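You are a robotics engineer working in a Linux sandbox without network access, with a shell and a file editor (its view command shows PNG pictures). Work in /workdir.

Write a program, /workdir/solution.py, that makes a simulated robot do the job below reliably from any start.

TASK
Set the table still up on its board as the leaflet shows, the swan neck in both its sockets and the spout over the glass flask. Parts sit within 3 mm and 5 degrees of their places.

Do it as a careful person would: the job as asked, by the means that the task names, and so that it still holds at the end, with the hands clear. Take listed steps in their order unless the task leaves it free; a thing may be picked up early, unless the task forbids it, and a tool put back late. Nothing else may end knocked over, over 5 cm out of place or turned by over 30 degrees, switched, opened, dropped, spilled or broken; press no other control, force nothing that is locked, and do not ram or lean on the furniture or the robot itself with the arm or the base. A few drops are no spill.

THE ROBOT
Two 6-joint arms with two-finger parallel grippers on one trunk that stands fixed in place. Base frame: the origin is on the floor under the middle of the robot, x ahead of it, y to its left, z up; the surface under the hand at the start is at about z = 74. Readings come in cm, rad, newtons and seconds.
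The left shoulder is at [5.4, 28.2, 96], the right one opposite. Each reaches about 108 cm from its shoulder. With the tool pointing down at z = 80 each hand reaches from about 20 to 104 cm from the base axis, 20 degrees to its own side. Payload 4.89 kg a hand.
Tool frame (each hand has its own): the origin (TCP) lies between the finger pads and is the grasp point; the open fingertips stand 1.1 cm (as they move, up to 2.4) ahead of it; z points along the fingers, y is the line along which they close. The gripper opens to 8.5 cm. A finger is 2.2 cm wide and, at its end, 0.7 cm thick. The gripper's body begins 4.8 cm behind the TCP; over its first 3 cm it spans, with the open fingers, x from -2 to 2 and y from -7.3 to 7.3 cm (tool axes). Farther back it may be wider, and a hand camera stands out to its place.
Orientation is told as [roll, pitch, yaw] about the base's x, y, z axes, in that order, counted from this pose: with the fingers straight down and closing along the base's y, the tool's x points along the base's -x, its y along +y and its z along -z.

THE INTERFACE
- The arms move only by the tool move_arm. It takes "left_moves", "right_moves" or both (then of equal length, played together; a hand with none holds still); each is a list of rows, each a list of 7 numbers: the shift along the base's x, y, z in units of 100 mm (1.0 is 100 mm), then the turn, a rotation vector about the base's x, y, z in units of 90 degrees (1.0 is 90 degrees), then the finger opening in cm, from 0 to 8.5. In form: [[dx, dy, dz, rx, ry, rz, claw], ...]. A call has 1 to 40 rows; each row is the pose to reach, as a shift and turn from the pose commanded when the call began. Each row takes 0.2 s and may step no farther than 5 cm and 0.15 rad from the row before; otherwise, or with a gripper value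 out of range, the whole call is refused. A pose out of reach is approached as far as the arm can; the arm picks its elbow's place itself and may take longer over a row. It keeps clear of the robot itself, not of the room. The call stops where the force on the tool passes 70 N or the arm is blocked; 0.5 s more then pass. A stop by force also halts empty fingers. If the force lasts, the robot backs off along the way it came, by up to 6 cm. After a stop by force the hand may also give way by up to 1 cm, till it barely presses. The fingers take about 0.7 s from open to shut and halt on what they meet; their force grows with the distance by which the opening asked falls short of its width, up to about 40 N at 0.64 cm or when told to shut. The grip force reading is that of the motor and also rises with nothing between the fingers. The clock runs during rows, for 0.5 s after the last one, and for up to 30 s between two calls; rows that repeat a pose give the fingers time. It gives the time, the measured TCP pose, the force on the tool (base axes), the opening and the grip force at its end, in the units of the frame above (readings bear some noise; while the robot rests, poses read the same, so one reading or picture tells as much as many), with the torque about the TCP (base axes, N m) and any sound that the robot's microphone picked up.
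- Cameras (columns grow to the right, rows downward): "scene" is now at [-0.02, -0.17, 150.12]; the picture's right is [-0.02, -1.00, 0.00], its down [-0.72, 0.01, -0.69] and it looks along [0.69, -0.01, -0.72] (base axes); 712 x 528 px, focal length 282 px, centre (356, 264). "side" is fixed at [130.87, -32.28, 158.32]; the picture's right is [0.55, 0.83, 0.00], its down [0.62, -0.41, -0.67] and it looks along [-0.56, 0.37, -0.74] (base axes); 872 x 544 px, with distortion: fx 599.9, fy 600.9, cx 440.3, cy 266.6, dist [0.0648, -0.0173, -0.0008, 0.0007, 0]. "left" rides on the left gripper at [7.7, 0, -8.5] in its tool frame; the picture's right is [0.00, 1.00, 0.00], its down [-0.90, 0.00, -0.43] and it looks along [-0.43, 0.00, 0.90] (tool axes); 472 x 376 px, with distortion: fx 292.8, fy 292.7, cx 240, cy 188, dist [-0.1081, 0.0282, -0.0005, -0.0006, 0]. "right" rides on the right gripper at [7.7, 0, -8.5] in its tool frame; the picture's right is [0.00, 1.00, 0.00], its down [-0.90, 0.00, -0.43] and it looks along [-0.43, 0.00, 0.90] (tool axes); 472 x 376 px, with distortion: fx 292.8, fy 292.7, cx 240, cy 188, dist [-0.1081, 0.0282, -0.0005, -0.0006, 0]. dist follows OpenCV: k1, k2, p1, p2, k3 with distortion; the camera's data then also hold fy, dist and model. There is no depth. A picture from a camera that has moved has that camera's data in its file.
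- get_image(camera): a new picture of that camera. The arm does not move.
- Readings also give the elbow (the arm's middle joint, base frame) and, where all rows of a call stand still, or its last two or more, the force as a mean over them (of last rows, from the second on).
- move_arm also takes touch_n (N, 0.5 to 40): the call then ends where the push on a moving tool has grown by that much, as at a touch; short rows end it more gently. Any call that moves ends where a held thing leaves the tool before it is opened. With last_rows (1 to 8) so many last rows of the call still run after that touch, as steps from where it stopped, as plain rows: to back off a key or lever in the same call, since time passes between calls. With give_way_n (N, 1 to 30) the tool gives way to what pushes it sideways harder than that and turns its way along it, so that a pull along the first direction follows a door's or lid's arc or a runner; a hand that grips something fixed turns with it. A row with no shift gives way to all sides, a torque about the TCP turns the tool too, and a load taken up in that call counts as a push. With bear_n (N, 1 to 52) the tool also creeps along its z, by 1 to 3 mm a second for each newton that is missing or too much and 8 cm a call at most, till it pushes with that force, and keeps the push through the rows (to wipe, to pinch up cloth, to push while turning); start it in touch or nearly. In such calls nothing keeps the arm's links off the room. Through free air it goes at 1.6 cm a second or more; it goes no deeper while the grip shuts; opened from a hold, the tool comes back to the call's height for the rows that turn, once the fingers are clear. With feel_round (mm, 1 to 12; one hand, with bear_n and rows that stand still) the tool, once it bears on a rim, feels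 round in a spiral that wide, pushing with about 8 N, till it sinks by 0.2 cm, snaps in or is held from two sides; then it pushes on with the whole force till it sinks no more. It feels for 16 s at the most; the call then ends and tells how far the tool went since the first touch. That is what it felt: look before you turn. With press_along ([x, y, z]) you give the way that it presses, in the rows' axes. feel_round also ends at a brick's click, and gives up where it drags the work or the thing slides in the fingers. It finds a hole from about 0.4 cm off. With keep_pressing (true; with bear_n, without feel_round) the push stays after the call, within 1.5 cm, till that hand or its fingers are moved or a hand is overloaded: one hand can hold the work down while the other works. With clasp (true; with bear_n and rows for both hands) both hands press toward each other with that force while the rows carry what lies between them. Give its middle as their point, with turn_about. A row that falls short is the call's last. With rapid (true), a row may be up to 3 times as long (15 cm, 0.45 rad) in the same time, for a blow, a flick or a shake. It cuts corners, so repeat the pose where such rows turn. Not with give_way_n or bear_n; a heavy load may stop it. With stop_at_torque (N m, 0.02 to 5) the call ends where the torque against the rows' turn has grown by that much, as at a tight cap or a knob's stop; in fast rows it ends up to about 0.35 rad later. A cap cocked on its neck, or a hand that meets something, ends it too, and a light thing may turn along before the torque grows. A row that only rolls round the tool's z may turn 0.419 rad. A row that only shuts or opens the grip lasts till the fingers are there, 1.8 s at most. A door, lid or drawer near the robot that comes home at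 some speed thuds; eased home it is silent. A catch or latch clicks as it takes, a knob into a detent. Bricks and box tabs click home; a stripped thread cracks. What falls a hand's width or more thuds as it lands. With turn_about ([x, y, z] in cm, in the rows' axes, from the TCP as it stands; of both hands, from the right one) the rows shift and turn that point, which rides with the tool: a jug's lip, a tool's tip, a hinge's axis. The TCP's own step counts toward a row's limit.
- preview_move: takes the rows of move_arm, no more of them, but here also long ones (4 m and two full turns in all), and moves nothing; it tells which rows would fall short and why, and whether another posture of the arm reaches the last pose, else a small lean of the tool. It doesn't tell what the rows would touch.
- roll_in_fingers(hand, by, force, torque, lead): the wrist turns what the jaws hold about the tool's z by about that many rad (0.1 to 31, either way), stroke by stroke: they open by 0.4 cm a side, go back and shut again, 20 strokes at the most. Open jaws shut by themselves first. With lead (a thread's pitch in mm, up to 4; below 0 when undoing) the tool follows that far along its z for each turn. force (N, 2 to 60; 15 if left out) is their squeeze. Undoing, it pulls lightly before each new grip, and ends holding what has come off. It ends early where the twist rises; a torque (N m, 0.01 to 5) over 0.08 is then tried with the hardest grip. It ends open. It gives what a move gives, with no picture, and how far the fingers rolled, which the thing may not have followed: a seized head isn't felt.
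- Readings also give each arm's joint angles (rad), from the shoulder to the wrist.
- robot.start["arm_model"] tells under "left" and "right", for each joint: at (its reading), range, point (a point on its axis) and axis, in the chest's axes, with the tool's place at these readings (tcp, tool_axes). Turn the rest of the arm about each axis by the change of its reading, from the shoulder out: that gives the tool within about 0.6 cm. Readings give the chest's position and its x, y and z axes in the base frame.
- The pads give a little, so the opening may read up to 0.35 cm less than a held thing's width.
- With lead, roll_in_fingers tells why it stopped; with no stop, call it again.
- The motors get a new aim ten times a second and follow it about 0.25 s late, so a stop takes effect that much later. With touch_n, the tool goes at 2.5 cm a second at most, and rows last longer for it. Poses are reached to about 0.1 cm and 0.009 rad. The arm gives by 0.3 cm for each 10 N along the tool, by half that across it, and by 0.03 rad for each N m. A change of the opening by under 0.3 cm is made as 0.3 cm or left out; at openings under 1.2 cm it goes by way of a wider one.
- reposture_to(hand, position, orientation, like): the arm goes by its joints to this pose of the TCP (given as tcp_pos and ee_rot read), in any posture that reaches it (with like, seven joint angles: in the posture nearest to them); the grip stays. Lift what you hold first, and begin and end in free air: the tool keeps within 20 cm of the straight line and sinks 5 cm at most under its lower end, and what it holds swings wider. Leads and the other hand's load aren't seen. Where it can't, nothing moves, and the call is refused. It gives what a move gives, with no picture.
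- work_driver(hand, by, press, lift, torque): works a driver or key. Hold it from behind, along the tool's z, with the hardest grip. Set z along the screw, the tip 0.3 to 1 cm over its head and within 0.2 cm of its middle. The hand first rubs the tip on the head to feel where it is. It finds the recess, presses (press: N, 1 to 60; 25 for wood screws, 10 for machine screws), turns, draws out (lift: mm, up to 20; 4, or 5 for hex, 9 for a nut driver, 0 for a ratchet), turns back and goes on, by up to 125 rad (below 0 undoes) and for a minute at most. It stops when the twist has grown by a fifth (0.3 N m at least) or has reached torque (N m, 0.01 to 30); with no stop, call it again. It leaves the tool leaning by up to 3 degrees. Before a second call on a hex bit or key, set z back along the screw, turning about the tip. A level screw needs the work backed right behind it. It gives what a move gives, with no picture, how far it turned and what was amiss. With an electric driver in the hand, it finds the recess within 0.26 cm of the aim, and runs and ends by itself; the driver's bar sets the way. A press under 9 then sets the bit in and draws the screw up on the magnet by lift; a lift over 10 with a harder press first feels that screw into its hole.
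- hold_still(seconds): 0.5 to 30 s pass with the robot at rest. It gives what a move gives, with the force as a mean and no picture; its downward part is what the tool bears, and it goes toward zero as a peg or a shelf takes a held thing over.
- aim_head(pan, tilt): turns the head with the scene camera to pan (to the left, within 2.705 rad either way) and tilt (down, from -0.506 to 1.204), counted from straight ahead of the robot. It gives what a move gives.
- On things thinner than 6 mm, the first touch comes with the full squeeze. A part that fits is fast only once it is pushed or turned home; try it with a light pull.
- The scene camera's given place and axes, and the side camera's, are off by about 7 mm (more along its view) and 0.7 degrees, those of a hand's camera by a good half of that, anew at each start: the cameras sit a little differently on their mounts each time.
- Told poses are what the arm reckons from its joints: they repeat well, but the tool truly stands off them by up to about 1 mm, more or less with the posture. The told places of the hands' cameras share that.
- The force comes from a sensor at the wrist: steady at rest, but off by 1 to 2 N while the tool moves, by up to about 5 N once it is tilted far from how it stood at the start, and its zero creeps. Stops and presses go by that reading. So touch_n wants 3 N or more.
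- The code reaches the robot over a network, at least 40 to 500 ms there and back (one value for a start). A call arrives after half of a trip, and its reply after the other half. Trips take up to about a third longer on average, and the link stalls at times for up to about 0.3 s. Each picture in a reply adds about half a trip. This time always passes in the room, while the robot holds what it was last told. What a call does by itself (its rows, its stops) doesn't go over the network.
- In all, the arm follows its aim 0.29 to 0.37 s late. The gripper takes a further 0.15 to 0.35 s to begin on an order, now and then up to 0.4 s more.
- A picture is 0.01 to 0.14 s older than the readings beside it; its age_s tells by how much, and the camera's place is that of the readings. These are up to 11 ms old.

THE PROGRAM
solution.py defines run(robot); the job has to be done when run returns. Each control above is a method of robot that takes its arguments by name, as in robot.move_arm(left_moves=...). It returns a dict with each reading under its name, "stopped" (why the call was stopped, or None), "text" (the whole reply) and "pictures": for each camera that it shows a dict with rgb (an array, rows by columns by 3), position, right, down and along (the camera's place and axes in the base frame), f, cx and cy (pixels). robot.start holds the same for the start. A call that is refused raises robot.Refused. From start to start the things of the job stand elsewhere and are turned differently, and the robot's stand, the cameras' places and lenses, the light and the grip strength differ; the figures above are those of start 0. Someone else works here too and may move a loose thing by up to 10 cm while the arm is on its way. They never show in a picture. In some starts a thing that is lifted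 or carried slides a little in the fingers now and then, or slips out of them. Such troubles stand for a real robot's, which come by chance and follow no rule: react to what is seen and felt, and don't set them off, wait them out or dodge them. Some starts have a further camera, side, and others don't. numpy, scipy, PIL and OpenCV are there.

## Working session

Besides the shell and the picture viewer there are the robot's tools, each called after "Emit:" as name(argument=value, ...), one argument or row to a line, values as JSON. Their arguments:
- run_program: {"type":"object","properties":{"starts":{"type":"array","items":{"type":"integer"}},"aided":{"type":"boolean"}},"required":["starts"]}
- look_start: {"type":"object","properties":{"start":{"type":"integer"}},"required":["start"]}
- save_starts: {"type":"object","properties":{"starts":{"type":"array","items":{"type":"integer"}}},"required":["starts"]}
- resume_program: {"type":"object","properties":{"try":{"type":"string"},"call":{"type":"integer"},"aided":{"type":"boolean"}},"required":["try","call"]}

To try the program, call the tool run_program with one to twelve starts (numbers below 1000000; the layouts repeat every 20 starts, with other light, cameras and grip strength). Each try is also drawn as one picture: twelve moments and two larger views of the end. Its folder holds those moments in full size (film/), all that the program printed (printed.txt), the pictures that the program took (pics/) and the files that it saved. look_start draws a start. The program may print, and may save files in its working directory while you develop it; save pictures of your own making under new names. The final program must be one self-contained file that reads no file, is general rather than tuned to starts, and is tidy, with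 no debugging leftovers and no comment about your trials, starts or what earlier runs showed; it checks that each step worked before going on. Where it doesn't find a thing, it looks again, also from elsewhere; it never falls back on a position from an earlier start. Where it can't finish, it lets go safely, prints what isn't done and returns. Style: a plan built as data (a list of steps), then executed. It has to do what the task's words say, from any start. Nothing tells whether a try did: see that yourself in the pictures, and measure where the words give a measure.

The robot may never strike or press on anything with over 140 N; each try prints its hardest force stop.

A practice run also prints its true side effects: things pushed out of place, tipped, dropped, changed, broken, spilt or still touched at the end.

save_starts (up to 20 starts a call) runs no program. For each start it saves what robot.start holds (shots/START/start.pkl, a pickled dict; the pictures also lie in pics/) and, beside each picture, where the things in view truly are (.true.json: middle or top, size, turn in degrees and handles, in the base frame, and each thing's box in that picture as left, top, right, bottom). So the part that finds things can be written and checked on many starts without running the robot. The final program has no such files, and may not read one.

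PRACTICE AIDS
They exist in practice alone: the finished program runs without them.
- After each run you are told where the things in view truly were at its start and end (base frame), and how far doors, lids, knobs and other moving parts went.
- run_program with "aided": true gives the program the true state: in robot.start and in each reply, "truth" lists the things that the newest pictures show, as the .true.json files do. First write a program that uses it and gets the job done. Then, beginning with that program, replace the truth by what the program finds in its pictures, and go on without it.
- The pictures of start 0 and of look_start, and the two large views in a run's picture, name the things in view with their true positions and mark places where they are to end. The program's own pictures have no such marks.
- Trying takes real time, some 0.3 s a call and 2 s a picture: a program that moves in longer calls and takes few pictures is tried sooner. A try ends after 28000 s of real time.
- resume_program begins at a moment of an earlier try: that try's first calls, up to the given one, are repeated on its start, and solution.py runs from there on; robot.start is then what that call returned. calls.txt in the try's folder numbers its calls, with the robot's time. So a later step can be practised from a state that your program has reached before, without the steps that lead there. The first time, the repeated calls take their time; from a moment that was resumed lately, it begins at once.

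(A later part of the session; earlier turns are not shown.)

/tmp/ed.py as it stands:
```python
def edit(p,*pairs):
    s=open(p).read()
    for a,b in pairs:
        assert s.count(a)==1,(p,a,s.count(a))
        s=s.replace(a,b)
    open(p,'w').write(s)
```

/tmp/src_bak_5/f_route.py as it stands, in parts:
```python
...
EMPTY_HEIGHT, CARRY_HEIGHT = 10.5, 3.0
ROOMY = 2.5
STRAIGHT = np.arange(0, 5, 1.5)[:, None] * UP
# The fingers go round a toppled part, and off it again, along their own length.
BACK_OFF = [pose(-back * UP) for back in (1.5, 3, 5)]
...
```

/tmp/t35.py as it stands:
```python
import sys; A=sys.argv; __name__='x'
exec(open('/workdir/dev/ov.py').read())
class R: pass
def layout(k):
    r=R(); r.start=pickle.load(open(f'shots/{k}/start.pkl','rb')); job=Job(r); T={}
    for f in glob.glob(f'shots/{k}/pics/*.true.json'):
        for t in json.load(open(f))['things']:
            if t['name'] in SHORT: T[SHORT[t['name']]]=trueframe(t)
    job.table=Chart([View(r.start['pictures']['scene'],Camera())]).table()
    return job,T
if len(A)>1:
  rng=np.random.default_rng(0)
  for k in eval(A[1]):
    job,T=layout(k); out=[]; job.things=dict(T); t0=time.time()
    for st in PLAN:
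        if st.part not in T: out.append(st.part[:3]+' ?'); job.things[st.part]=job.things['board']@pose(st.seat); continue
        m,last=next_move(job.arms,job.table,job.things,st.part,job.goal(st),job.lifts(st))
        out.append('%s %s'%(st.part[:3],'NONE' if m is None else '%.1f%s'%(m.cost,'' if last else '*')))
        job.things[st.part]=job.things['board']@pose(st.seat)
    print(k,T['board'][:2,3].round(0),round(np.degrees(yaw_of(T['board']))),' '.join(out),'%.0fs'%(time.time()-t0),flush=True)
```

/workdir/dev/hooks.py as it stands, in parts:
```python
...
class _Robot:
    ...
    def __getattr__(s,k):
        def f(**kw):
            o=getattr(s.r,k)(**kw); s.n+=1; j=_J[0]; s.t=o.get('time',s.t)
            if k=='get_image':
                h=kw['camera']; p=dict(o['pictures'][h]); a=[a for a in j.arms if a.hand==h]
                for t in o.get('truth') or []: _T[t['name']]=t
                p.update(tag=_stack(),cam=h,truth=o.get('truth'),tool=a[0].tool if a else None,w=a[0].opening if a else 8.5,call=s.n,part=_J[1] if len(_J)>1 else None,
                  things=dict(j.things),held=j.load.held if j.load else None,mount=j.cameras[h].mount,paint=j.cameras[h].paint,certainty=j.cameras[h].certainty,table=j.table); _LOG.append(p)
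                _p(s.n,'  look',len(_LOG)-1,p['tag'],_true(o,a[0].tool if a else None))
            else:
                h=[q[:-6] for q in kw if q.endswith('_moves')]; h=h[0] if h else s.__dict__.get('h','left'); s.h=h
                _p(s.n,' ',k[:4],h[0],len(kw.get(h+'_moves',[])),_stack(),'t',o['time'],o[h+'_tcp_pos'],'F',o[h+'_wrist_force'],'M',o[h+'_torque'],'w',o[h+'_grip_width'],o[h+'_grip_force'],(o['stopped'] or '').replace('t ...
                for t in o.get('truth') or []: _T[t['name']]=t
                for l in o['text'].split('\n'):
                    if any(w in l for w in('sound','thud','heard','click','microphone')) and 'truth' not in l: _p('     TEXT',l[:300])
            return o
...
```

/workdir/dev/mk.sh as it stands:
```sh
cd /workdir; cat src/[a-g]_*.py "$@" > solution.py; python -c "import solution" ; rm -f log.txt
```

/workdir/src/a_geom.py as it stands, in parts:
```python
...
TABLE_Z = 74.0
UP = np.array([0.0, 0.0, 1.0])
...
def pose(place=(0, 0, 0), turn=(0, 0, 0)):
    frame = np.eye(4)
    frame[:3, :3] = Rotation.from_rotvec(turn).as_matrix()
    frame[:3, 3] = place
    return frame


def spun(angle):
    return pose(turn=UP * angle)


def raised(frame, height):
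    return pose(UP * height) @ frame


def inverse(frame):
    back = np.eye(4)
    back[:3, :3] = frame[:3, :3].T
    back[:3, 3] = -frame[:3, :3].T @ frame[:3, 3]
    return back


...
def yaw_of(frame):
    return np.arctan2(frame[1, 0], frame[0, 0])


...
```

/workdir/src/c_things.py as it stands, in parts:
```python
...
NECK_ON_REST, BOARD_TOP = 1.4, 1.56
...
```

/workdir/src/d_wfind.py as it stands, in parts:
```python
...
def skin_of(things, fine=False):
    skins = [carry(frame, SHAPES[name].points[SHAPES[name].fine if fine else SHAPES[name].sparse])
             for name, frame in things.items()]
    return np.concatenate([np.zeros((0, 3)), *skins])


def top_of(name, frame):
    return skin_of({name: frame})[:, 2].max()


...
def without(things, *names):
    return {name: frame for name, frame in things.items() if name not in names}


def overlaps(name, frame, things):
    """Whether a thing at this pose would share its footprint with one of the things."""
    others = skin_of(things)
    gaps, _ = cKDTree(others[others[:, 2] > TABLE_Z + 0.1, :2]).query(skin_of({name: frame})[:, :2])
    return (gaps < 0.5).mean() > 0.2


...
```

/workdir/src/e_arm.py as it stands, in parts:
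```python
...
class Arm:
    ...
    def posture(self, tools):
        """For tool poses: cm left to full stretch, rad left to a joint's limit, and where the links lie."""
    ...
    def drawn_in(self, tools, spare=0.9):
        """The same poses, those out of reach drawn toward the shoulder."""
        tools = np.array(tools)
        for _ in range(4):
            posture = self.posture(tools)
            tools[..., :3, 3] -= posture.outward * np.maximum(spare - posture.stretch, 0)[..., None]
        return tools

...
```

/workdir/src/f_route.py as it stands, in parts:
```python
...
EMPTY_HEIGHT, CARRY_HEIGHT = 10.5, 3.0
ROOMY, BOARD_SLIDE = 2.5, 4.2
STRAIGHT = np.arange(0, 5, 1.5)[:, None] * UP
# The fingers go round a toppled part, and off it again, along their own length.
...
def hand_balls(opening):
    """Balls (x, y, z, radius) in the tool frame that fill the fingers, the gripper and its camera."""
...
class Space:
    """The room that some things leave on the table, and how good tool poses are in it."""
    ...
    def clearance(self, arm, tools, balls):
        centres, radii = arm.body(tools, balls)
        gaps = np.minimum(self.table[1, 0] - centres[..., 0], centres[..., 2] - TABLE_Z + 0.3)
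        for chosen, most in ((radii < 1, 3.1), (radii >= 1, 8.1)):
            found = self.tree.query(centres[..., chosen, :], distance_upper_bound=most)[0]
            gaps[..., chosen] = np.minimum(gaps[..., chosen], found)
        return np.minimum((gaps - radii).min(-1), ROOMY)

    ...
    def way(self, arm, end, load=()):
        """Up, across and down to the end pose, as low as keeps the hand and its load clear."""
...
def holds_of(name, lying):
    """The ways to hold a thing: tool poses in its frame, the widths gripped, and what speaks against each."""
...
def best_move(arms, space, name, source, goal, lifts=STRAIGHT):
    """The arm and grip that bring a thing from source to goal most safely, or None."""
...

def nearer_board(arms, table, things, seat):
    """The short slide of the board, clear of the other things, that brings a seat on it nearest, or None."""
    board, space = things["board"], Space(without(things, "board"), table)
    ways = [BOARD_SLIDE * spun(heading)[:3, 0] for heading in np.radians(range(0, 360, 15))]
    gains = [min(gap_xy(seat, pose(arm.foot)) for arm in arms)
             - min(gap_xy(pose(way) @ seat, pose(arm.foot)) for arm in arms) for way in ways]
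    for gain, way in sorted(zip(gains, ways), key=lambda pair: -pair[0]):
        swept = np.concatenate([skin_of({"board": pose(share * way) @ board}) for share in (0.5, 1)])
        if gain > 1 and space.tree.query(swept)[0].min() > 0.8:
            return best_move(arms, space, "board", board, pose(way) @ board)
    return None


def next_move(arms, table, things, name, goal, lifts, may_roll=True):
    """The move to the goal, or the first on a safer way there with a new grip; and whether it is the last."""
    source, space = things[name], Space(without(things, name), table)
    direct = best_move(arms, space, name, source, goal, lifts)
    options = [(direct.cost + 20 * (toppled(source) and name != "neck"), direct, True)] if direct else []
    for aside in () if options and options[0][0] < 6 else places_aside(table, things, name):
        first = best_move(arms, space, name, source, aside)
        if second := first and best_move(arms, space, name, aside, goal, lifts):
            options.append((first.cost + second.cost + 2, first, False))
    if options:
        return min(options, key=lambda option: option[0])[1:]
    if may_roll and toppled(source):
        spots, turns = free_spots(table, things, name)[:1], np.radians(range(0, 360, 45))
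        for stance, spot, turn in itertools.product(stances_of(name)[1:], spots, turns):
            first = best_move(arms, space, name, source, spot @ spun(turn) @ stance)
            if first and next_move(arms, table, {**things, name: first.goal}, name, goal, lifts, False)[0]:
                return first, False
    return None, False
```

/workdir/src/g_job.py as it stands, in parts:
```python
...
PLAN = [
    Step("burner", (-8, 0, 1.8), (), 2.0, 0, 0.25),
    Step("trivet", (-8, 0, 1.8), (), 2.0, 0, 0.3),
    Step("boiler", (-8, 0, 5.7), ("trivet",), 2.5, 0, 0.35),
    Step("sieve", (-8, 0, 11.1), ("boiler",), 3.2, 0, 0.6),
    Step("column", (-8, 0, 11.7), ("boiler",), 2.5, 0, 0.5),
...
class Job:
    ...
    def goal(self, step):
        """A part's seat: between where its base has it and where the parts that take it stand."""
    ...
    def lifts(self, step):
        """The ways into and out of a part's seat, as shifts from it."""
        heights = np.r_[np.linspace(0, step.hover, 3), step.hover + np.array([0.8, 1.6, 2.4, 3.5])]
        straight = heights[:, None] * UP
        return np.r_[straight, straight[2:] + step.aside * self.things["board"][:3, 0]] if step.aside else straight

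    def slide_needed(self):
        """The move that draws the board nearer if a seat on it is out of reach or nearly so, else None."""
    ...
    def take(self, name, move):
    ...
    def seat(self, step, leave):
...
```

```bash
cd /workdir; cat > /tmp/t40.py <<'E'
import sys; A0=sys.argv[:]; sys.argv=sys.argv[:1]; exec(open('/tmp/t35.py').read())
job,_=layout(7)
RG=dict(burner=(2,32,-16,47),trivet=(8,38,-5,38),boiler=(8,26,10,52),sieve=(4,38,-18,44),column=(10,42,5,52),dome=(3,22,-42,16),flask=(4,52,-54,14),cooler=(8,52,-46,0))
def make(seed):
    rng=np.random.default_rng(seed); near=rng.uniform(35,52); T={}
    def sk(n,f): s=skin_of({n:f}); return s[s[:,2]>74.05][:,:2] if n=='leaflet' else s[:,:2]
    def put(n,gen):
        for _ in range(500):
            f=gen()
            if not T or cKDTree(np.concatenate([sk(k,v) for k,v in T.items()])).query(sk(n,f))[0].min()>2.6: T[n]=f; return True
    P=lambda x,y,a:pose((x,y,74),UP*np.radians(a))
    put('board',lambda:P(near+rng.uniform(25,46),rng.uniform(-14,12),rng.choice([0,90,180,-90])+rng.uniform(-20,20)))
    put('leaflet',lambda:P(near+rng.uniform(50,60),rng.uniform(14,41),rng.uniform(-103,-79)))
    put('rest',lambda:P(near+rng.uniform(22,42),rng.uniform(-41,-14),rng.uniform(-120,-60)))
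    for n,(a,b,c,d) in RG.items(): put(n,lambda:P(near+rng.uniform(a,b),rng.uniform(c,d),rng.uniform(-180,180)))
    T['neck']=raised(T['rest'],NECK_ON_REST)
    return T,np.array([[near,-70],[near+68,70]])
def plan(seed):
    T,job.table=make(seed); job.things=dict(T); out=[]; job.tries.clear(); bad=False
    if len(T)<12: return
    for i in range(3):
        m=job.slide_needed()
        if not m: break
        job.things['board']=m.goal; job.tries['board']+=1; out.append('DRAW')
    for st in PLAN:
        n=st.part
        for it in range(3):
            m,last=next_move(job.arms,job.table,job.things,n,job.goal(st),job.lifts(st))
            if m is None: out.append(n[:3]+' NONE %s'%job.things[n][:2,3].round(0)); bad=True; break
            a=m.arm; a.aim=a.berth; a.reading={**a.reading,a.hand+'_grip_width':8.5}; tag=''
            for clear in (15.4,4.9):
                above=a.drawn_in(raised(m.take,top_of(n,job.things[n])+clear-m.take[2,3])); sp=Space(job.things,job.table)
                if sp.clearance(a,above,hand_balls(round(a.opening,1)))<1: a.reading[a.hand+'_grip_width']=m.width+2.2
                if sp.way(a,above) is None: tag+=' NOWAY%d'%clear
                a.aim=above
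            a.aim=raised(m.take,2); a.reading[a.hand+'_grip_width']=m.width
            pts=skin_of({n:inverse(m.take)@job.things[n]})[::3]; balls=np.c_[pts,np.full(len(pts),.2)]
            end=pose(st.aside*job.things['board'][:3,0]+st.hover*UP)@m.leave if last else raised(m.leave,2.5)
            if Space(without(job.things,n),job.table).way(a,a.drawn_in(end),balls) is None: tag+=' NOCARRY'
            if tag or m.cost>7 or not last: out.append('%s %.1f%s%s'%(n[:3],m.cost,'' if last else '*',tag))
            job.things[n]=m.goal
            if last: break
        job.things[n]=job.things['board']@pose(st.seat)
    if out: print(seed,T['board'][:2,3].round(0),round(np.degrees(yaw_of(T['board']))),' '.join(out),flush=True)
if len(A0)>1:
  for s in eval(A0[1]): plan(s)
E
(timeout 570 python /tmp/t40.py 'range(0,44,2)' > /tmp/o1 2>&1 & timeout 570 python /tmp/t40.py 'range(1,44,2)' > /tmp/o2 2>&1; wait); cat /tmp/o1 /tmp/o2 | sort -n
```

```text
10 [81.  8.] -179 coo 5.3*
14 [82.  4.] 96 fla 2.0*
15 [89. -5.] 3 DRAW fla 8.2
21 [86.  4.] 95 nec NONE [ 89. -23.]
33 [79. 10.] 94 fla 1.6*
41 [ 92. -11.] 104 DRAW DRAW boi 0.1* nec NONE [ 74. -20.]
42 [82.  8.] -16 fla 1.6*
```

```bash
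cd /workdir; cat > /tmp/t41.py <<'E'
import sys; A1=sys.argv[:]; sys.argv=sys.argv[:1]; exec(open('/tmp/t40.py').read())
for seed in (21,41):
    T,job.table=make(seed); job.things=T
    for st in PLAN[:-1]: T[st.part]=T['board']@pose(st.seat)
    st=PLAN[-1]; n='neck'; H,W,C=holds_of(n,False); sp=Space(without(T,n),job.table)
    print(seed,T['neck'][:3,3].round(0),np.degrees(yaw_of(T['neck'])).round(),job.goal(st)[:3,3].round(0),np.degrees(yaw_of(T['board'])).round())
    for a in job.arms:
      for h in range(20):
        o=[]
        for f,L in ((T[n],STRAIGHT),(job.goal(st),job.lifts(st))):
            w=np.array([pose(l)@f@H[h] for l in L]); p=a.posture(w); o.append('str %5.1f/%5.1f sl %5.2f gap %5.2f'%(p.stretch[2],p.stretch.min(),p.slack.min(),sp.clearance(a,w,hand_balls(2.1)).min()))
        if min(float(q[4:9]) for q in o)>-3: print(a.hand[0],h,'c%.1f'%C[h],*o,sep=' | ')
E
python /tmp/t41.py
```

```text
21 [ 89. -23.  75.] -108.0 [86.  3. 90.] 95.0
r | 1 | c0.1 | str   3.5/  3.2 sl  0.53 gap  2.50 | str  -2.5/ -3.8 sl -0.03 gap  2.50
r | 2 | c0.3 | str   1.8/  1.5 sl  0.35 gap  2.50 | str  -1.2/ -2.5 sl -0.03 gap  2.50
r | 3 | c0.5 | str   0.3/  0.0 sl -0.00 gap  2.50 | str  -0.2/ -1.4 sl -0.03 gap  2.50
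r | 4 | c0.9 | str  -1.2/ -1.5 sl -0.03 gap  2.50 | str   0.9/ -0.3 sl -0.03 gap  2.50
r | 5 | c1.4 | str  -2.9/ -3.2 sl -0.03 gap  2.50 | str   2.1/  1.0 sl  0.24 gap  2.50
r | 17 | c0.2 | str   2.5/  2.2 sl  0.43 gap  2.50 | str  -1.8/ -3.0 sl -0.03 gap  2.50
r | 18 | c0.8 | str   0.0/ -0.2 sl -0.03 gap  2.50 | str   0.0/ -1.2 sl -0.03 gap  2.50
r | 19 | c1.6 | str  -2.4/ -2.7 sl -0.03 gap  2.50 | str   1.8/  0.6 sl  0.22 gap  2.50
41 [ 74. -20.  75.] -111.0 [ 93. -12.  90.] 104.0
```

```bash
cd /workdir; python - <<'E'
exec(open('/tmp/ed.py').read())
s=open('src/f_route.py').read()
a=s.index('def nearer_board'); b=s.index('def next_move(')
s=s[:a]+'''def nearer_board(arms, table, things, seat):
    """The short slide of the board, clear of the other things, that brings a seat on it nearest, or None."""
    board, space = things["board"], Space(without(things, "board"), table)
    ways = np.array([far * spun(heading)[:3, 0] for far in BOARD_SLIDES for heading in np.radians(range(0, 360, 15))])
    gains = np.linalg.norm(seat[:2, 3]) - np.linalg.norm(seat[:2, 3] + ways[:, :2], axis=1)
    for way in ways[np.argsort(-gains)[:(gains > 1).sum()]]:
        swept = np.concatenate([skin_of({"board": pose(share * way) @ board}) for share in (0.5, 1)])
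        if space.tree.query(swept)[0].min() > 0.8:
            return best_move(arms, space, "board", board, pose(way) @ board)
    return None


'''+s[b:]
open('src/f_route.py','w').write(s)
edit('src/f_route.py',('ROOMY, BOARD_SLIDE = 2.5, 4.2\n','ROOMY = 2.5\nBOARD_SLIDES = (4.2, 3.0, 1.8)\n'))
E
python /tmp/t40.py '(21,15)' > /tmp/o1 2>&1 & python /tmp/t40.py '(41,)' > /tmp/o2 2>&1; wait; cat /tmp/o1 /tmp/o2
```

```text
21 [86.  4.] 95 nec NONE [ 89. -23.]
15 [89. -5.] 3 DRAW fla 8.4
41 [ 92. -11.] 104 DRAW nec NONE [ 74. -20.]
```

```bash
cd /workdir; cat > /tmp/t42.py <<'E'
import sys; A1=sys.argv[:]; sys.argv=sys.argv[:1]; exec(open('/tmp/t40.py').read())
for seed in (21,41):
    T,job.table=make(seed); print({k:v[:2,3].round(0).tolist() for k,v in T.items()})
    t=cKDTree(skin_of({'board':T['board']})[:,:2]); print({k:round(t.query(skin_of({k:v})[:,:2])[0].min(),1) for k,v in T.items()})
    for st in PLAN[:-1]: T[st.part]=T['board']@pose(st.seat)
    job.things=T; st=PLAN[-1]
    for dx in (0,1,2,3,4,6,8):
        U={k:(pose((-dx,0,0))@v if k not in('neck','rest','leaflet') else v) for k,v in T.items()}
        m=best_move(job.arms,Space(without(U,'neck'),job.table),'neck',U['neck'],U['board']@pose(st.seat),job.lifts(st)); print(dx,m and (m.arm.hand,round(m.cost,1)),end='; ')
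    print()
E
python /tmp/t42.py
```

```text
{'board': [86.0, 4.0], 'leaflet': [108.0, 25.0], 'rest': [89.0, -23.0], 'burner': [70.0, 47.0], 'trivet': [62.0, 36.0], 'boiler': [56.0, 21.0], 'sieve': [65.0, -5.0], 'column': [77.0, 24.0], 'dome': [56.0, -5.0], 'flask': [56.0, -14.0], 'cooler': [97.0, -45.0], 'neck': [89.0, -23.0]}
{'board': np.float64(0.0), 'leaflet': np.float64(0.0), 'rest': np.float64(3.8), 'burner': np.float64(27.1), 'trivet': np.float64(19.2), 'boiler': np.float64(17.1), 'sieve': np.float64(12.5), 'column': np.float64(2.9), 'dome': np.float64(20.6), 'flask': np.float64(23.1), 'cooler': np.float64(33.0), 'neck': np.float64(6.1)}
0 None; 1 None; 2 None; 3 ('right', np.float64(5.9)); 4 ('right', np.float64(4.6)); 6 ('right', np.float64(2.7)); 8 ('right', np.float64(1.7)); 
{'board': [92.0, -11.0], 'leaflet': [105.0, 31.0], 'rest': [74.0, -20.0], 'burner': [62.0, 21.0], 'trivet': [64.0, 35.0], 'boiler': [74.0, 48.0], 'sieve': [74.0, 4.0], 'column': [89.0, 20.0], 'dome': [59.0, 7.0], 'flask': [58.0, -37.0], 'cooler': [64.0, -13.0], 'neck': [74.0, -20.0]}
{'board': np.float64(0.0), 'leaflet': np.float64(4.0), 'rest': np.float64(6.0), 'burner': np.float64(26.1), 'trivet': np.float64(32.8), 'boiler': np.float64(41.5), 'sieve': np.float64(5.9), 'column': np.float64(13.3), 'dome': np.float64(20.8), 'flask': np.float64(31.5), 'cooler': np.float64(18.8), 'neck': np.float64(8.7)}
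0 None; 1 None; 2 None; 3 None; 4 None; 6 ('right', np.float64(3.3)); 8 ('right', np.float64(1.6)); 
```

```bash
cd /workdir; python - <<'E'
exec(open('/tmp/ed.py').read())
edit('src/f_route.py',
('''    board, space = things["board"], Space(without(things, "board"), table)
    ways =''','''    board, others = things["board"], without(things, "board")
    ways ='''),
('''        swept = np.concatenate([skin_of({"board": pose(share * way) @ board}) for share in (0.5, 1)])
        if space.tree.query(swept)[0].min() > 0.8:
            return best_move(arms, space, "board", board, pose(way) @ board)
''','''        if all(footprint_gaps("board", pose(share * way) @ board, others).min() > 0.8 for share in (0.5, 1)):
            return best_move(arms, Space(others, table), "board", board, pose(way) @ board)
'''))
edit('src/d_wfind.py',
('''def overlaps(name, frame, things):
    """Whether a thing at this pose would share its footprint with one of the things."""
    others = skin_of(things)
    gaps, _ = cKDTree(others[others[:, 2] > TABLE_Z + 0.1, :2]).query(skin_of({name: frame})[:, :2])
    return (gaps < 0.5).mean() > 0.2
''','''def footprint_gaps(name, frame, things):
    """How far, seen from above, each point of a thing at this pose lies from the things."""
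    others = skin_of(things)
    return cKDTree(others[others[:, 2] > TABLE_Z + 0.1, :2]).query(skin_of({name: frame})[:, :2])[0]


def overlaps(name, frame, things):
    return (footprint_gaps(name, frame, things) < 0.5).mean() > 0.2
'''))
E
sed -i 's/put(.board.,lambda:P(near+rng.uniform(25,46),rng.uniform(-14,12),rng.choice(\[0,90,180,-90\])+rng.uniform(-20,20)))/q=rng.choice([0,90,180,-90]); put("board",lambda:P(near+(rng.uniform(25,46) if q%180==0 else rng.uniform(25,36)),rng.uniform(-14,12),q+rng.uniform(-20,20)))/' /tmp/t40.py; grep -c 'q%180' /tmp/t40.py
(timeout 560 python /tmp/t40.py 'range(100,144,2)' > /tmp/o1 2>&1 & timeout 560 python /tmp/t40.py 'range(101,144,2)' > /tmp/o2 2>&1; wait); cat /tmp/o1 /tmp/o2 | sort -n
```

```text
1
101 [93.  1.] 172 DRAW
115 [83.  7.] -20 fla 1.6* coo 0.4*
119 [ 93. -10.] -170 sie 0.4*
120 [80.  3.] 3 fla 10.1
133 [84.  1.] 4 DRAW
134 [82.  6.] 82 fla 1.6*
137 [84.  2.] -1 fla 1.6* fla 8.5 coo 0.5*
```

```bash
cd /workdir; cp -r src /tmp/src_bak_6; sh dev/mk.sh; awk 'length>120' solution.py | wc -l; wc -l solution.py; grep -nE "pickle|open\(|truth|_LOG|TODO|debug" solution.py; python -m pyflakes solution.py 2>&1 | head; cp solution.py /tmp/sol_clean_2.py
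```

```text
0
1937 solution.py
python3.13: No module named pyflakes
```

Emit:
run_program(
  starts=[46,47,48,49,50,51,52,53,54,55],
)

```text
start 46: the program ran to its end; ended at 554 s after 264 calls; force stops 0; side effects: none; picture: runs/035_start46/film.png
truly, at the start (base frame, cm): still board middle [78.9, 8.7, 79.1], turned -89.0 degrees; spirit burner middle [77.3, 47.3, 75.7], turned 153.0 degrees; iron trivet middle [78.5, 37.0, 76.2], turned 3.0 degrees; copper boiler middle [56.0, 48.7, 77.5], turned -59.0 degrees; brass sieve middle [50.1, 8.7, 75.7], turned -75.0 degrees; copper column middle [68.7, 47.7, 76.5], turned 22.0 degrees; onion dome middle [60.6, 14.2, 76.9], turned -151.0 degrees; copper cooler middle [66.3, -11.3, 78.5], turned -84.0 degrees; swan neck pipe middle [77.6, -19.5, 80.2], turned -112.0 degrees; glass flask middle [56.2, -15.8, 76.5], turned -66.0 degrees; leaflet middle [99.5, 38.8, 87.3], turned -94.0 degrees; pipe rest middle [77.6, -19.5, 77.7], turned -112.0 degrees
truly, at the end (base frame, cm): still board middle [78.9, 8.7, 79.1], turned -89.0 degrees; spirit burner middle [78.7, 16.7, 77.5], turned 124.0 degrees; iron trivet middle [78.8, 16.7, 78.0], turned 31.0 degrees; copper boiler middle [78.8, 16.7, 83.2], turned -103.0 degrees; brass sieve middle [78.8, 16.7, 86.8], turned -13.0 degrees; copper column middle [78.7, 16.7, 88.2], turned -7.0 degrees; onion dome middle [78.7, 16.7, 92.6], turned -150.0 degrees; copper cooler middle [78.9, 2.0, 86.3], turned -89.0 degrees; swan neck pipe middle [78.8, 10.2, 94.4], turned -89.0 degrees; glass flask middle [79.1, -2.3, 78.3], turned 18.0 degrees
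The still is set up.

start 47: the program ran to its end; ended at 680 s after 293 calls; force stops 0; side effects: none; picture: runs/035_start47/film.png
truly, at the start (base frame, cm): still board middle [88.7, 4.5, 79.1], turned 20.0 degrees; spirit burner middle [66.1, 13.6, 75.7], turned -117.0 degrees; iron trivet middle [70.5, 25.0, 76.2], turned -21.0 degrees; copper boiler middle [71.4, 50.5, 77.5], turned 123.0 degrees; brass sieve middle [57.5, 42.4, 75.7], turned -132.0 degrees; copper column middle [91.4, 39.9, 76.5], turned 83.0 degrees; onion dome middle [61.2, -3.1, 76.9], turned 150.0 degrees; copper cooler middle [67.9, -30.2, 78.5], turned -139.0 degrees; swan neck pipe middle [87.1, -21.9, 80.2], turned -80.0 degrees; glass flask middle [57.8, 13.7, 76.5], turned -124.0 degrees; pipe rest middle [87.1, -21.9, 77.7], turned -80.0 degrees
truly, at the end (base frame, cm): still board middle [89.0, 4.0, 79.1], turned 18.0 degrees; spirit burner middle [81.4, 1.5, 77.5], turned -144.0 degrees; iron trivet middle [81.4, 1.5, 78.0], turned 18.0 degrees; copper boiler middle [81.4, 1.4, 83.2], turned 81.0 degrees; brass sieve middle [81.5, 1.4, 86.8], turned 157.0 degrees; copper column middle [81.4, 1.4, 88.2], turned 55.0 degrees; onion dome middle [81.4, 1.5, 92.6], turned 153.0 degrees; copper cooler middle [67.9, -30.2, 78.5], turned -139.0 degrees; swan neck pipe middle [87.1, -21.9, 80.2], turned -80.0 degrees; glass flask middle [57.8, 13.7, 76.5], turned -124.0 degrees
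Setback: the board is not where it was.
Setback: no grip brings the flask to its place.
Setback: no grip brings the flask to its place.
Setback: no grip brings the flask to its place.
Setback: no grip brings the flask to its place.
Setback: no grip brings the flask to its place.
Setback: no grip brings the flask to its place.
Not in place: flask, cooler, neck.

start 48: the program ran to its end; ended at 611 s after 261 calls; force stops 0; side effects: none; picture: runs/035_start48/film.png
truly, at the start (base frame, cm): still board middle [70.7, -8.8, 79.1], turned 6.0 degrees; spirit burner middle [58.5, 3.6, 75.7], turned 77.0 degrees; iron trivet middle [69.5, 25.5, 76.2], turned -124.0 degrees; copper boiler middle [56.5, 40.2, 77.5], turned 86.0 degrees; brass sieve middle [54.8, 17.9, 75.7], turned -128.0 degrees; copper column middle [68.8, 39.6, 76.5], turned 165.0 degrees; onion dome middle [46.7, -12.8, 76.9], turned -154.0 degrees; copper cooler middle [56.3, -34.2, 78.5], turned 81.0 degrees; swan neck pipe middle [66.6, -27.6, 80.2], turned -77.0 degrees; glass flask middle [47.0, -38.2, 76.5], turned 114.0 degrees; pipe rest middle [66.6, -27.6, 77.7], turned -77.0 degrees; leaflet middle [91.9, 30.8, 87.3], turned -100.0 degrees
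truly, at the end (base frame, cm): still board middle [70.7, -8.8, 79.1], turned 6.0 degrees; spirit burner middle [62.7, -9.6, 77.5], turned 53.0 degrees; iron trivet middle [62.7, -9.5, 78.0], turned -113.0 degrees; copper boiler middle [62.7, -9.6, 83.2], turned 32.0 degrees; brass sieve middle [62.7, -9.6, 86.8], turned -121.0 degrees; copper column middle [62.7, -9.6, 88.2], turned 126.0 degrees; onion dome middle [62.7, -9.6, 92.6], turned -148.0 degrees; copper cooler middle [77.4, -8.0, 86.3], turned 6.0 degrees; swan neck pipe middle [69.2, -8.9, 94.4], turned 6.0 degrees; glass flask middle [81.7, -7.6, 78.3], turned 135.0 degrees
The still is set up.

start 49: the program ran to its end; ended at 684 s after 315 calls; force stops 0; side effects: none; picture: runs/035_start49/film.png
truly, at the start (base frame, cm): still board middle [69.3, -13.8, 79.1], turned -10.0 degrees; spirit burner middle [48.3, 14.3, 75.7], turned 93.0 degrees; iron trivet middle [69.6, 15.7, 76.2], turned 90.0 degrees; copper boiler middle [56.8, 31.6, 77.5], turned -6.0 degrees; brass sieve middle [45.3, -17.3, 75.7], turned -25.0 degrees; copper column middle [55.6, 6.7, 76.5], turned 1.0 degrees; onion dome middle [62.6, -41.1, 76.9], turned -127.0 degrees; copper cooler middle [48.1, -43.1, 78.5], turned 116.0 degrees; swan neck pipe middle [78.5, -35.7, 80.2], turned -81.0 degrees; glass flask middle [63.2, -30.3, 76.5], turned 100.0 degrees; leaflet middle [94.9, 24.3, 87.3], turned -81.0 degrees; pipe rest middle [78.5, -35.7, 77.7], turned -81.0 degrees
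truly, at the end (base frame, cm): still board middle [69.3, -13.8, 79.1], turned -10.0 degrees; spirit burner middle [61.4, -12.4, 77.5], turned 68.0 degrees; iron trivet middle [61.4, -12.4, 78.0], turned -10.0 degrees; copper boiler middle [61.3, -12.4, 83.2], turned -47.0 degrees; brass sieve middle [61.4, -12.4, 86.8], turned 26.0 degrees; copper column middle [61.4, -12.4, 88.2], turned -9.0 degrees; onion dome middle [61.4, -12.4, 92.6], turned -91.0 degrees; copper cooler middle [75.9, -14.9, 86.3], turned -10.0 degrees; swan neck pipe middle [67.8, -13.5, 94.4], turned -10.0 degrees; glass flask middle [80.1, -15.7, 78.3], turned 98.0 degrees
Setback: the flask is not where it was.
Setback: the arm did not arrive.
Setback: the arm did not arrive.
The still is set up.

start 50: the program ran to its end; ended at 767 s after 338 calls; force stops 0; side effects: none; picture: runs/035_start50/film.png
truly, at the start (base frame, cm): still board middle [71.1, 4.3, 79.1], turned -96.0 degrees; spirit burner middle [54.7, 16.5, 75.7], turned 25.0 degrees; iron trivet middle [69.7, 36.5, 76.2], turned 97.0 degrees; copper boiler middle [54.0, 34.5, 77.5], turned -86.0 degrees; brass sieve middle [46.9, 13.9, 75.7], turned 68.0 degrees; copper column middle [74.1, 50.0, 76.5], turned 106.0 degrees; onion dome middle [54.0, -3.4, 76.9], turned 105.0 degrees; copper cooler middle [52.2, -40.1, 78.5], turned -71.0 degrees; swan neck pipe middle [70.3, -28.4, 80.2], turned -70.0 degrees; glass flask middle [53.5, -26.2, 76.5], turned 40.0 degrees; leaflet middle [92.8, 39.4, 87.3], turned -91.0 degrees; pipe rest middle [70.3, -28.4, 77.7], turned -70.0 degrees
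truly, at the end (base frame, cm): still board middle [71.1, 4.3, 79.1], turned -96.0 degrees; spirit burner middle [71.9, 12.2, 77.5], turned 34.0 degrees; iron trivet middle [72.0, 12.3, 78.0], turned 25.0 degrees; copper boiler middle [72.0, 12.3, 83.2], turned -110.0 degrees; brass sieve middle [71.9, 12.2, 86.8], turned 92.0 degrees; copper column middle [71.9, 12.3, 88.2], turned 90.0 degrees; onion dome middle [72.0, 12.3, 92.6], turned 115.0 degrees; copper cooler middle [70.5, -2.5, 86.3], turned -96.0 degrees; swan neck pipe middle [71.3, 5.8, 94.4], turned -96.0 degrees; glass flask middle [70.1, -6.7, 78.3], turned 124.0 degrees
Setback: the boiler is not where it was.
Setback: it slipped out of the fingers.
Setback: it slipped out of the fingers.
The still is set up.

start 51: the program ran to its end; ended at 784 s after 295 calls; force stops 0; side effects: none; picture: runs/035_start51/film.png
truly, at the start (base frame, cm): still board middle [65.0, 2.0, 79.1], turned -83.0 degrees; spirit burner middle [58.8, 39.4, 75.7], turned -164.0 degrees; iron trivet middle [68.0, 27.4, 76.2], turned 72.0 degrees; copper boiler middle [51.4, 26.9, 77.5], turned -175.0 degrees; brass sieve middle [46.3, 14.1, 75.7], turned 96.0 degrees; copper column middle [69.8, 43.0, 76.5], turned 122.0 degrees; onion dome middle [49.5, 1.9, 76.9], turned -61.0 degrees; copper cooler middle [50.6, -12.1, 78.5], turned 89.0 degrees; swan neck pipe middle [59.4, -28.5, 80.2], turned -100.0 degrees; glass flask middle [41.1, -11.9, 76.5], turned 83.0 degrees; leaflet middle [90.1, 22.9, 87.3], turned -79.0 degrees; pipe rest middle [59.4, -28.5, 77.7], turned -100.0 degrees
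truly, at the end (base frame, cm): still board middle [65.0, 2.0, 79.1], turned -83.0 degrees; spirit burner middle [63.9, 10.0, 77.5], turned 158.0 degrees; iron trivet middle [64.0, 9.9, 78.0], turned 37.0 degrees; copper boiler middle [64.0, 9.9, 83.2], turned 177.0 degrees; brass sieve middle [64.0, 9.9, 86.8], turned 88.0 degrees; copper column middle [64.0, 9.9, 88.2], turned 85.0 degrees; onion dome middle [63.9, 9.9, 92.6], turned -55.0 degrees; copper cooler middle [65.8, -4.7, 86.3], turned -82.0 degrees; swan neck pipe middle [64.8, 3.5, 94.4], turned -83.0 degrees; glass flask middle [66.4, -8.8, 78.3], turned 46.0 degrees
The still is set up.

start 52: the program ran to its end; ended at 738 s after 354 calls; force stops 0; side effects: none; picture: runs/035_start52/film.png
truly, at the start (base frame, cm): still board middle [71.3, -2.7, 79.1], turned -86.0 degrees; spirit burner middle [58.3, -14.1, 75.7], turned 70.0 degrees; iron trivet middle [79.6, 20.6, 76.2], turned -96.0 degrees; copper boiler middle [58.9, 24.7, 77.5], turned 59.0 degrees; brass sieve middle [51.9, -4.8, 75.7], turned -34.0 degrees; copper column middle [78.3, 38.0, 76.5], turned -3.0 degrees; onion dome middle [53.8, -22.9, 76.9], turned -170.0 degrees; copper cooler middle [57.6, -39.2, 78.5], turned 138.0 degrees; swan neck pipe middle [77.2, -34.4, 80.2], turned -65.0 degrees; glass flask middle [72.1, -52.7, 76.5], turned -137.0 degrees; pipe rest middle [77.2, -34.4, 77.7], turned -65.0 degrees
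truly, at the end (base frame, cm): still board middle [71.1, -2.4, 79.1], turned -86.0 degrees; spirit burner middle [70.5, 5.7, 77.5], turned 75.0 degrees; iron trivet middle [70.5, 5.7, 78.0], turned -86.0 degrees; copper boiler middle [70.5, 5.8, 83.2], turned 33.0 degrees; brass sieve middle [70.6, 5.7, 86.8], turned -15.0 degrees; copper column middle [70.5, 5.7, 88.2], turned -43.0 degrees; onion dome middle [70.5, 5.7, 92.6], turned -151.0 degrees; copper cooler middle [71.6, -9.0, 86.3], turned -86.0 degrees; swan neck pipe middle [70.9, -0.8, 94.4], turned -86.0 degrees; glass flask middle [72.0, -13.3, 78.3], turned -27.0 degrees
Setback: the trivet does not go in.
The still is set up.

start 53: the program ran to its end; ended at 724 s after 295 calls; force stops 0; side effects: none; picture: runs/035_start53/film.png
truly, at the start (base frame, cm): still board middle [82.8, -1.2, 79.1], turned -100.0 degrees; spirit burner middle [66.4, 10.9, 75.7], turned -82.0 degrees; iron trivet middle [79.4, 22.7, 76.2], turned -115.0 degrees; copper boiler middle [69.0, 41.1, 77.5], turned -80.0 degrees; brass sieve middle [65.1, -4.8, 75.7], turned 136.0 degrees; copper column middle [88.7, 38.9, 76.5], turned 89.0 degrees; onion dome middle [61.9, -15.1, 76.9], turned 8.0 degrees; copper cooler middle [102.4, -16.0, 78.5], turned -48.0 degrees; swan neck pipe middle [90.6, -30.8, 80.2], turned -103.0 degrees; glass flask middle [62.9, -28.0, 76.5], turned -132.0 degrees; pipe rest middle [90.6, -30.8, 77.7], turned -103.0 degrees
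truly, at the end (base frame, cm): still board middle [82.8, -1.2, 79.1], turned -100.0 degrees; spirit burner middle [84.2, 6.6, 77.5], turned -77.0 degrees; iron trivet middle [84.2, 6.6, 78.0], turned -100.0 degrees; copper boiler middle [84.3, 6.6, 83.2], turned -119.0 degrees; brass sieve middle [84.2, 6.6, 86.8], turned 142.0 degrees; copper column middle [84.2, 6.6, 88.2], turned 61.0 degrees; onion dome middle [84.3, 6.7, 92.6], turned 14.0 degrees; copper cooler middle [81.7, -7.8, 86.3], turned -100.0 degrees; swan neck pipe middle [83.2, 0.3, 94.4], turned -100.0 degrees; glass flask middle [81.1, -12.1, 78.3], turned -51.0 degrees
The still is set up.

start 54: the program ran to its end; ended at 642 s after 282 calls; force stops 0; side effects: none; picture: runs/035_start54/film.png
truly, at the start (base frame, cm): still board middle [66.7, -1.1, 79.1], turned -97.0 degrees; spirit burner middle [50.7, 31.4, 75.7], turned 82.0 degrees; iron trivet middle [64.7, 27.7, 76.2], turned 172.0 degrees; copper boiler middle [57.7, 44.4, 77.5], turned 55.0 degrees; brass sieve middle [53.9, 0.2, 75.7], turned -73.0 degrees; copper column middle [76.3, 41.1, 76.5], turned -107.0 degrees; onion dome middle [50.6, -16.7, 76.9], turned 26.0 degrees; copper cooler middle [52.4, -43.6, 78.5], turned 140.0 degrees; swan neck pipe middle [77.5, -32.2, 80.2], turned -111.0 degrees; glass flask middle [63.7, -24.8, 76.5], turned -127.0 degrees; pipe rest middle [77.5, -32.2, 77.7], turned -111.0 degrees
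truly, at the end (base frame, cm): still board middle [66.7, -1.1, 79.1], turned -97.0 degrees; spirit burner middle [67.6, 6.9, 77.5], turned 76.0 degrees; iron trivet middle [67.6, 6.9, 78.0], turned 143.0 degrees; copper boiler middle [67.5, 6.9, 83.2], turned 18.0 degrees; brass sieve middle [67.5, 6.9, 86.8], turned -95.0 degrees; copper column middle [67.6, 6.9, 88.2], turned -129.0 degrees; onion dome middle [67.6, 6.9, 92.6], turned 51.0 degrees; copper cooler middle [65.9, -7.7, 86.3], turned -97.0 degrees; swan neck pipe middle [66.9, 0.4, 94.4], turned -97.0 degrees; glass flask middle [65.5, -11.9, 78.3], turned -43.0 degrees
Setback: the trivet is not where it was.
The still is set up.

start 55: the program ran to its end; ended at 790 s after 359 calls; force stops 0; side effects: none; picture: runs/035_start55/film.png
truly, at the start (base frame, cm): still board middle [78.3, -4.1, 79.1], turned -171.0 degrees; spirit burner middle [74.4, 13.5, 75.7], turned -99.0 degrees; iron trivet middle [86.7, 14.3, 76.2], turned 135.0 degrees; copper boiler middle [64.3, 45.4, 77.5], turned -161.0 degrees; brass sieve middle [88.4, 31.4, 75.7], turned -82.0 degrees; copper column middle [81.0, 45.0, 76.5], turned -135.0 degrees; onion dome middle [53.2, -3.9, 76.9], turned -133.0 degrees; copper cooler middle [62.2, -36.3, 78.5], turned -104.0 degrees; swan neck pipe middle [89.7, -32.1, 80.2], turned -80.0 degrees; glass flask middle [102.0, -9.4, 76.5], turned -146.0 degrees; pipe rest middle [89.7, -32.1, 77.7], turned -80.0 degrees
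truly, at the end (base frame, cm): still board middle [78.3, -4.0, 79.1], turned -171.0 degrees; spirit burner middle [86.2, -2.8, 77.5], turned -119.0 degrees; iron trivet middle [86.2, -2.8, 78.0], turned 69.0 degrees; copper boiler middle [86.3, -2.8, 83.2], turned 162.0 degrees; brass sieve middle [86.3, -2.8, 86.8], turned -102.0 degrees; copper column middle [86.3, -2.9, 88.2], turned 175.0 degrees; onion dome middle [86.3, -2.9, 92.6], turned -145.0 degrees; copper cooler middle [71.7, -5.1, 86.3], turned -171.0 degrees; swan neck pipe middle [79.9, -3.9, 94.4], turned -172.0 degrees; glass flask middle [67.5, -5.8, 78.3], turned -153.0 degrees
Setback: the neck does not go in.
The still is set up.
```

```bash
cd /workdir; head -c 1500 runs/035_start47/calls.txt; echo ...; sed -n 30,100p runs/035_start47/calls.txt | cut -c1-130; ls runs/035_start47 runs/035_start47/pics | head -30
```

```text
1 1.7 s move_arm
2 5.1 s move_arm
3 7.2 s move_arm
4 11.0 s move_arm
5 11.2 s get_image
6 14.3 s move_arm
7 14.4 s get_image
8 17.3 s move_arm
9 17.4 s get_image
10 20.0 s move_arm
11 20.2 s get_image
12 24.2 s move_arm
13 24.4 s get_image
14 27.8 s move_arm
15 28.0 s get_image
16 33.8 s move_arm
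17 33.9 s get_image
18 38.0 s move_arm
19 38.1 s get_image
20 42.1 s move_arm
21 45.1 s move_arm
22 45.3 s get_image
23 48.1 s move_arm
24 48.2 s get_image
25 50.9 s move_arm
26 51.0 s get_image
27 55.1 s move_arm
28 55.2 s get_image
29 58.6 s move_arm
30 58.8 s get_image
31 64.7 s move_arm
32 64.8 s get_image
33 68.8 s move_arm
34 69.0 s get_image
35 73.0 s move_arm
36 110.2 s move_arm
37 110.4 s get_image
38 113.8 s move_arm
39 114.0 s get_image
40 117.0 s move_arm
41 118.0 s move_arm
42 119.2 s hold_still
43 119.3 s get_image
44 123.8 s move_arm
45 124.7 s move_arm
46 125.9 s hold_still
47 126.0 s get_image
48 133.1 s move_arm
49 134.0 s move_arm
50 135.2 s hold_still
51 135.3 s get_image
52 149.7 s move_arm
53 149.8 s get_image
54 153.2 s move_arm
55 153.4 s get_image
56 155.0 s move_arm
57 159.3 s move_arm
58 159.5 s get_image
59 162.3 s move_arm
60 163.5 s hold_still
61 167.8 s move_arm
62 169.2 s move_arm
63 170.3 s hold_still
64 172.9 s move_arm
65 176.4 s move_arm
66 177.6 s move_arm
67 178.7 s hold_still
68 178.9 s get_image
69 183.3 s move_arm
70 184.3 s move_arm
71 185.5 s hold_still
72 185.7 s get_image
73 192.7 s move_arm
74 193.7 s move_arm
75 194.8 s hold_still
76 195...
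30 58.8 s get_image
31 64.7 s move_arm
32 64.8 s get_image
33 68.8 s move_arm
34 69.0 s get_image
35 73.0 s move_arm
36 110.2 s move_arm
37 110.4 s get_image
38 113.8 s move_arm
39 114.0 s get_image
40 117.0 s move_arm
41 118.0 s move_arm
42 119.2 s hold_still
43 119.3 s get_image
44 123.8 s move_arm
45 124.7 s move_arm
46 125.9 s hold_still
47 126.0 s get_image
48 133.1 s move_arm
49 134.0 s move_arm
50 135.2 s hold_still
51 135.3 s get_image
52 149.7 s move_arm
53 149.8 s get_image
54 153.2 s move_arm
55 153.4 s get_image
56 155.0 s move_arm
57 159.3 s move_arm
58 159.5 s get_image
59 162.3 s move_arm
60 163.5 s hold_still
61 167.8 s move_arm
62 169.2 s move_arm
63 170.3 s hold_still
64 172.9 s move_arm
65 176.4 s move_arm
66 177.6 s move_arm
67 178.7 s hold_still
68 178.9 s get_image
69 183.3 s move_arm
70 184.3 s move_arm
71 185.5 s hold_still
72 185.7 s get_image
73 192.7 s move_arm
74 193.7 s move_arm
75 194.8 s hold_still
76 195.0 s get_image
77 210.8 s move_arm
78 211.0 s get_image
79 214.5 s move_arm
80 214.6 s get_image
81 216.2 s move_arm
82 220.6 s move_arm
83 220.8 s get_image
84 223.7 s move_arm
85 224.8 s hold_still
86 229.2 s move_arm
87 230.5 s move_arm
88 231.6 s hold_still
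89 234.2 s move_arm
90 237.0 s move_arm
91 238.3 s move_arm
92 239.5 s hold_still
93 239.6 s get_image
94 244.1 s move_arm
95 245.0 s move_arm
96 246.2 s hold_still
97 246.4 s get_image
98 253.4 s move_arm
99 254.4 s move_arm
100 255.6 s hold_still
runs/035_start47:
calls.txt
film
film.png
pics
printed.txt
solution.py

runs/035_start47/pics:
000_left.json
000_left.png
000_right.json
000_right.png
000_scene.json
000_scene.png
000_side.json
000_side.png
007_scene.json
007_scene.png
009_left.json
009_left.png
012_left.json
012_left.png
014_left.json
014_left.png
017_left.json
017_left.png
019_left.json
019_left.png
022_left.json
```

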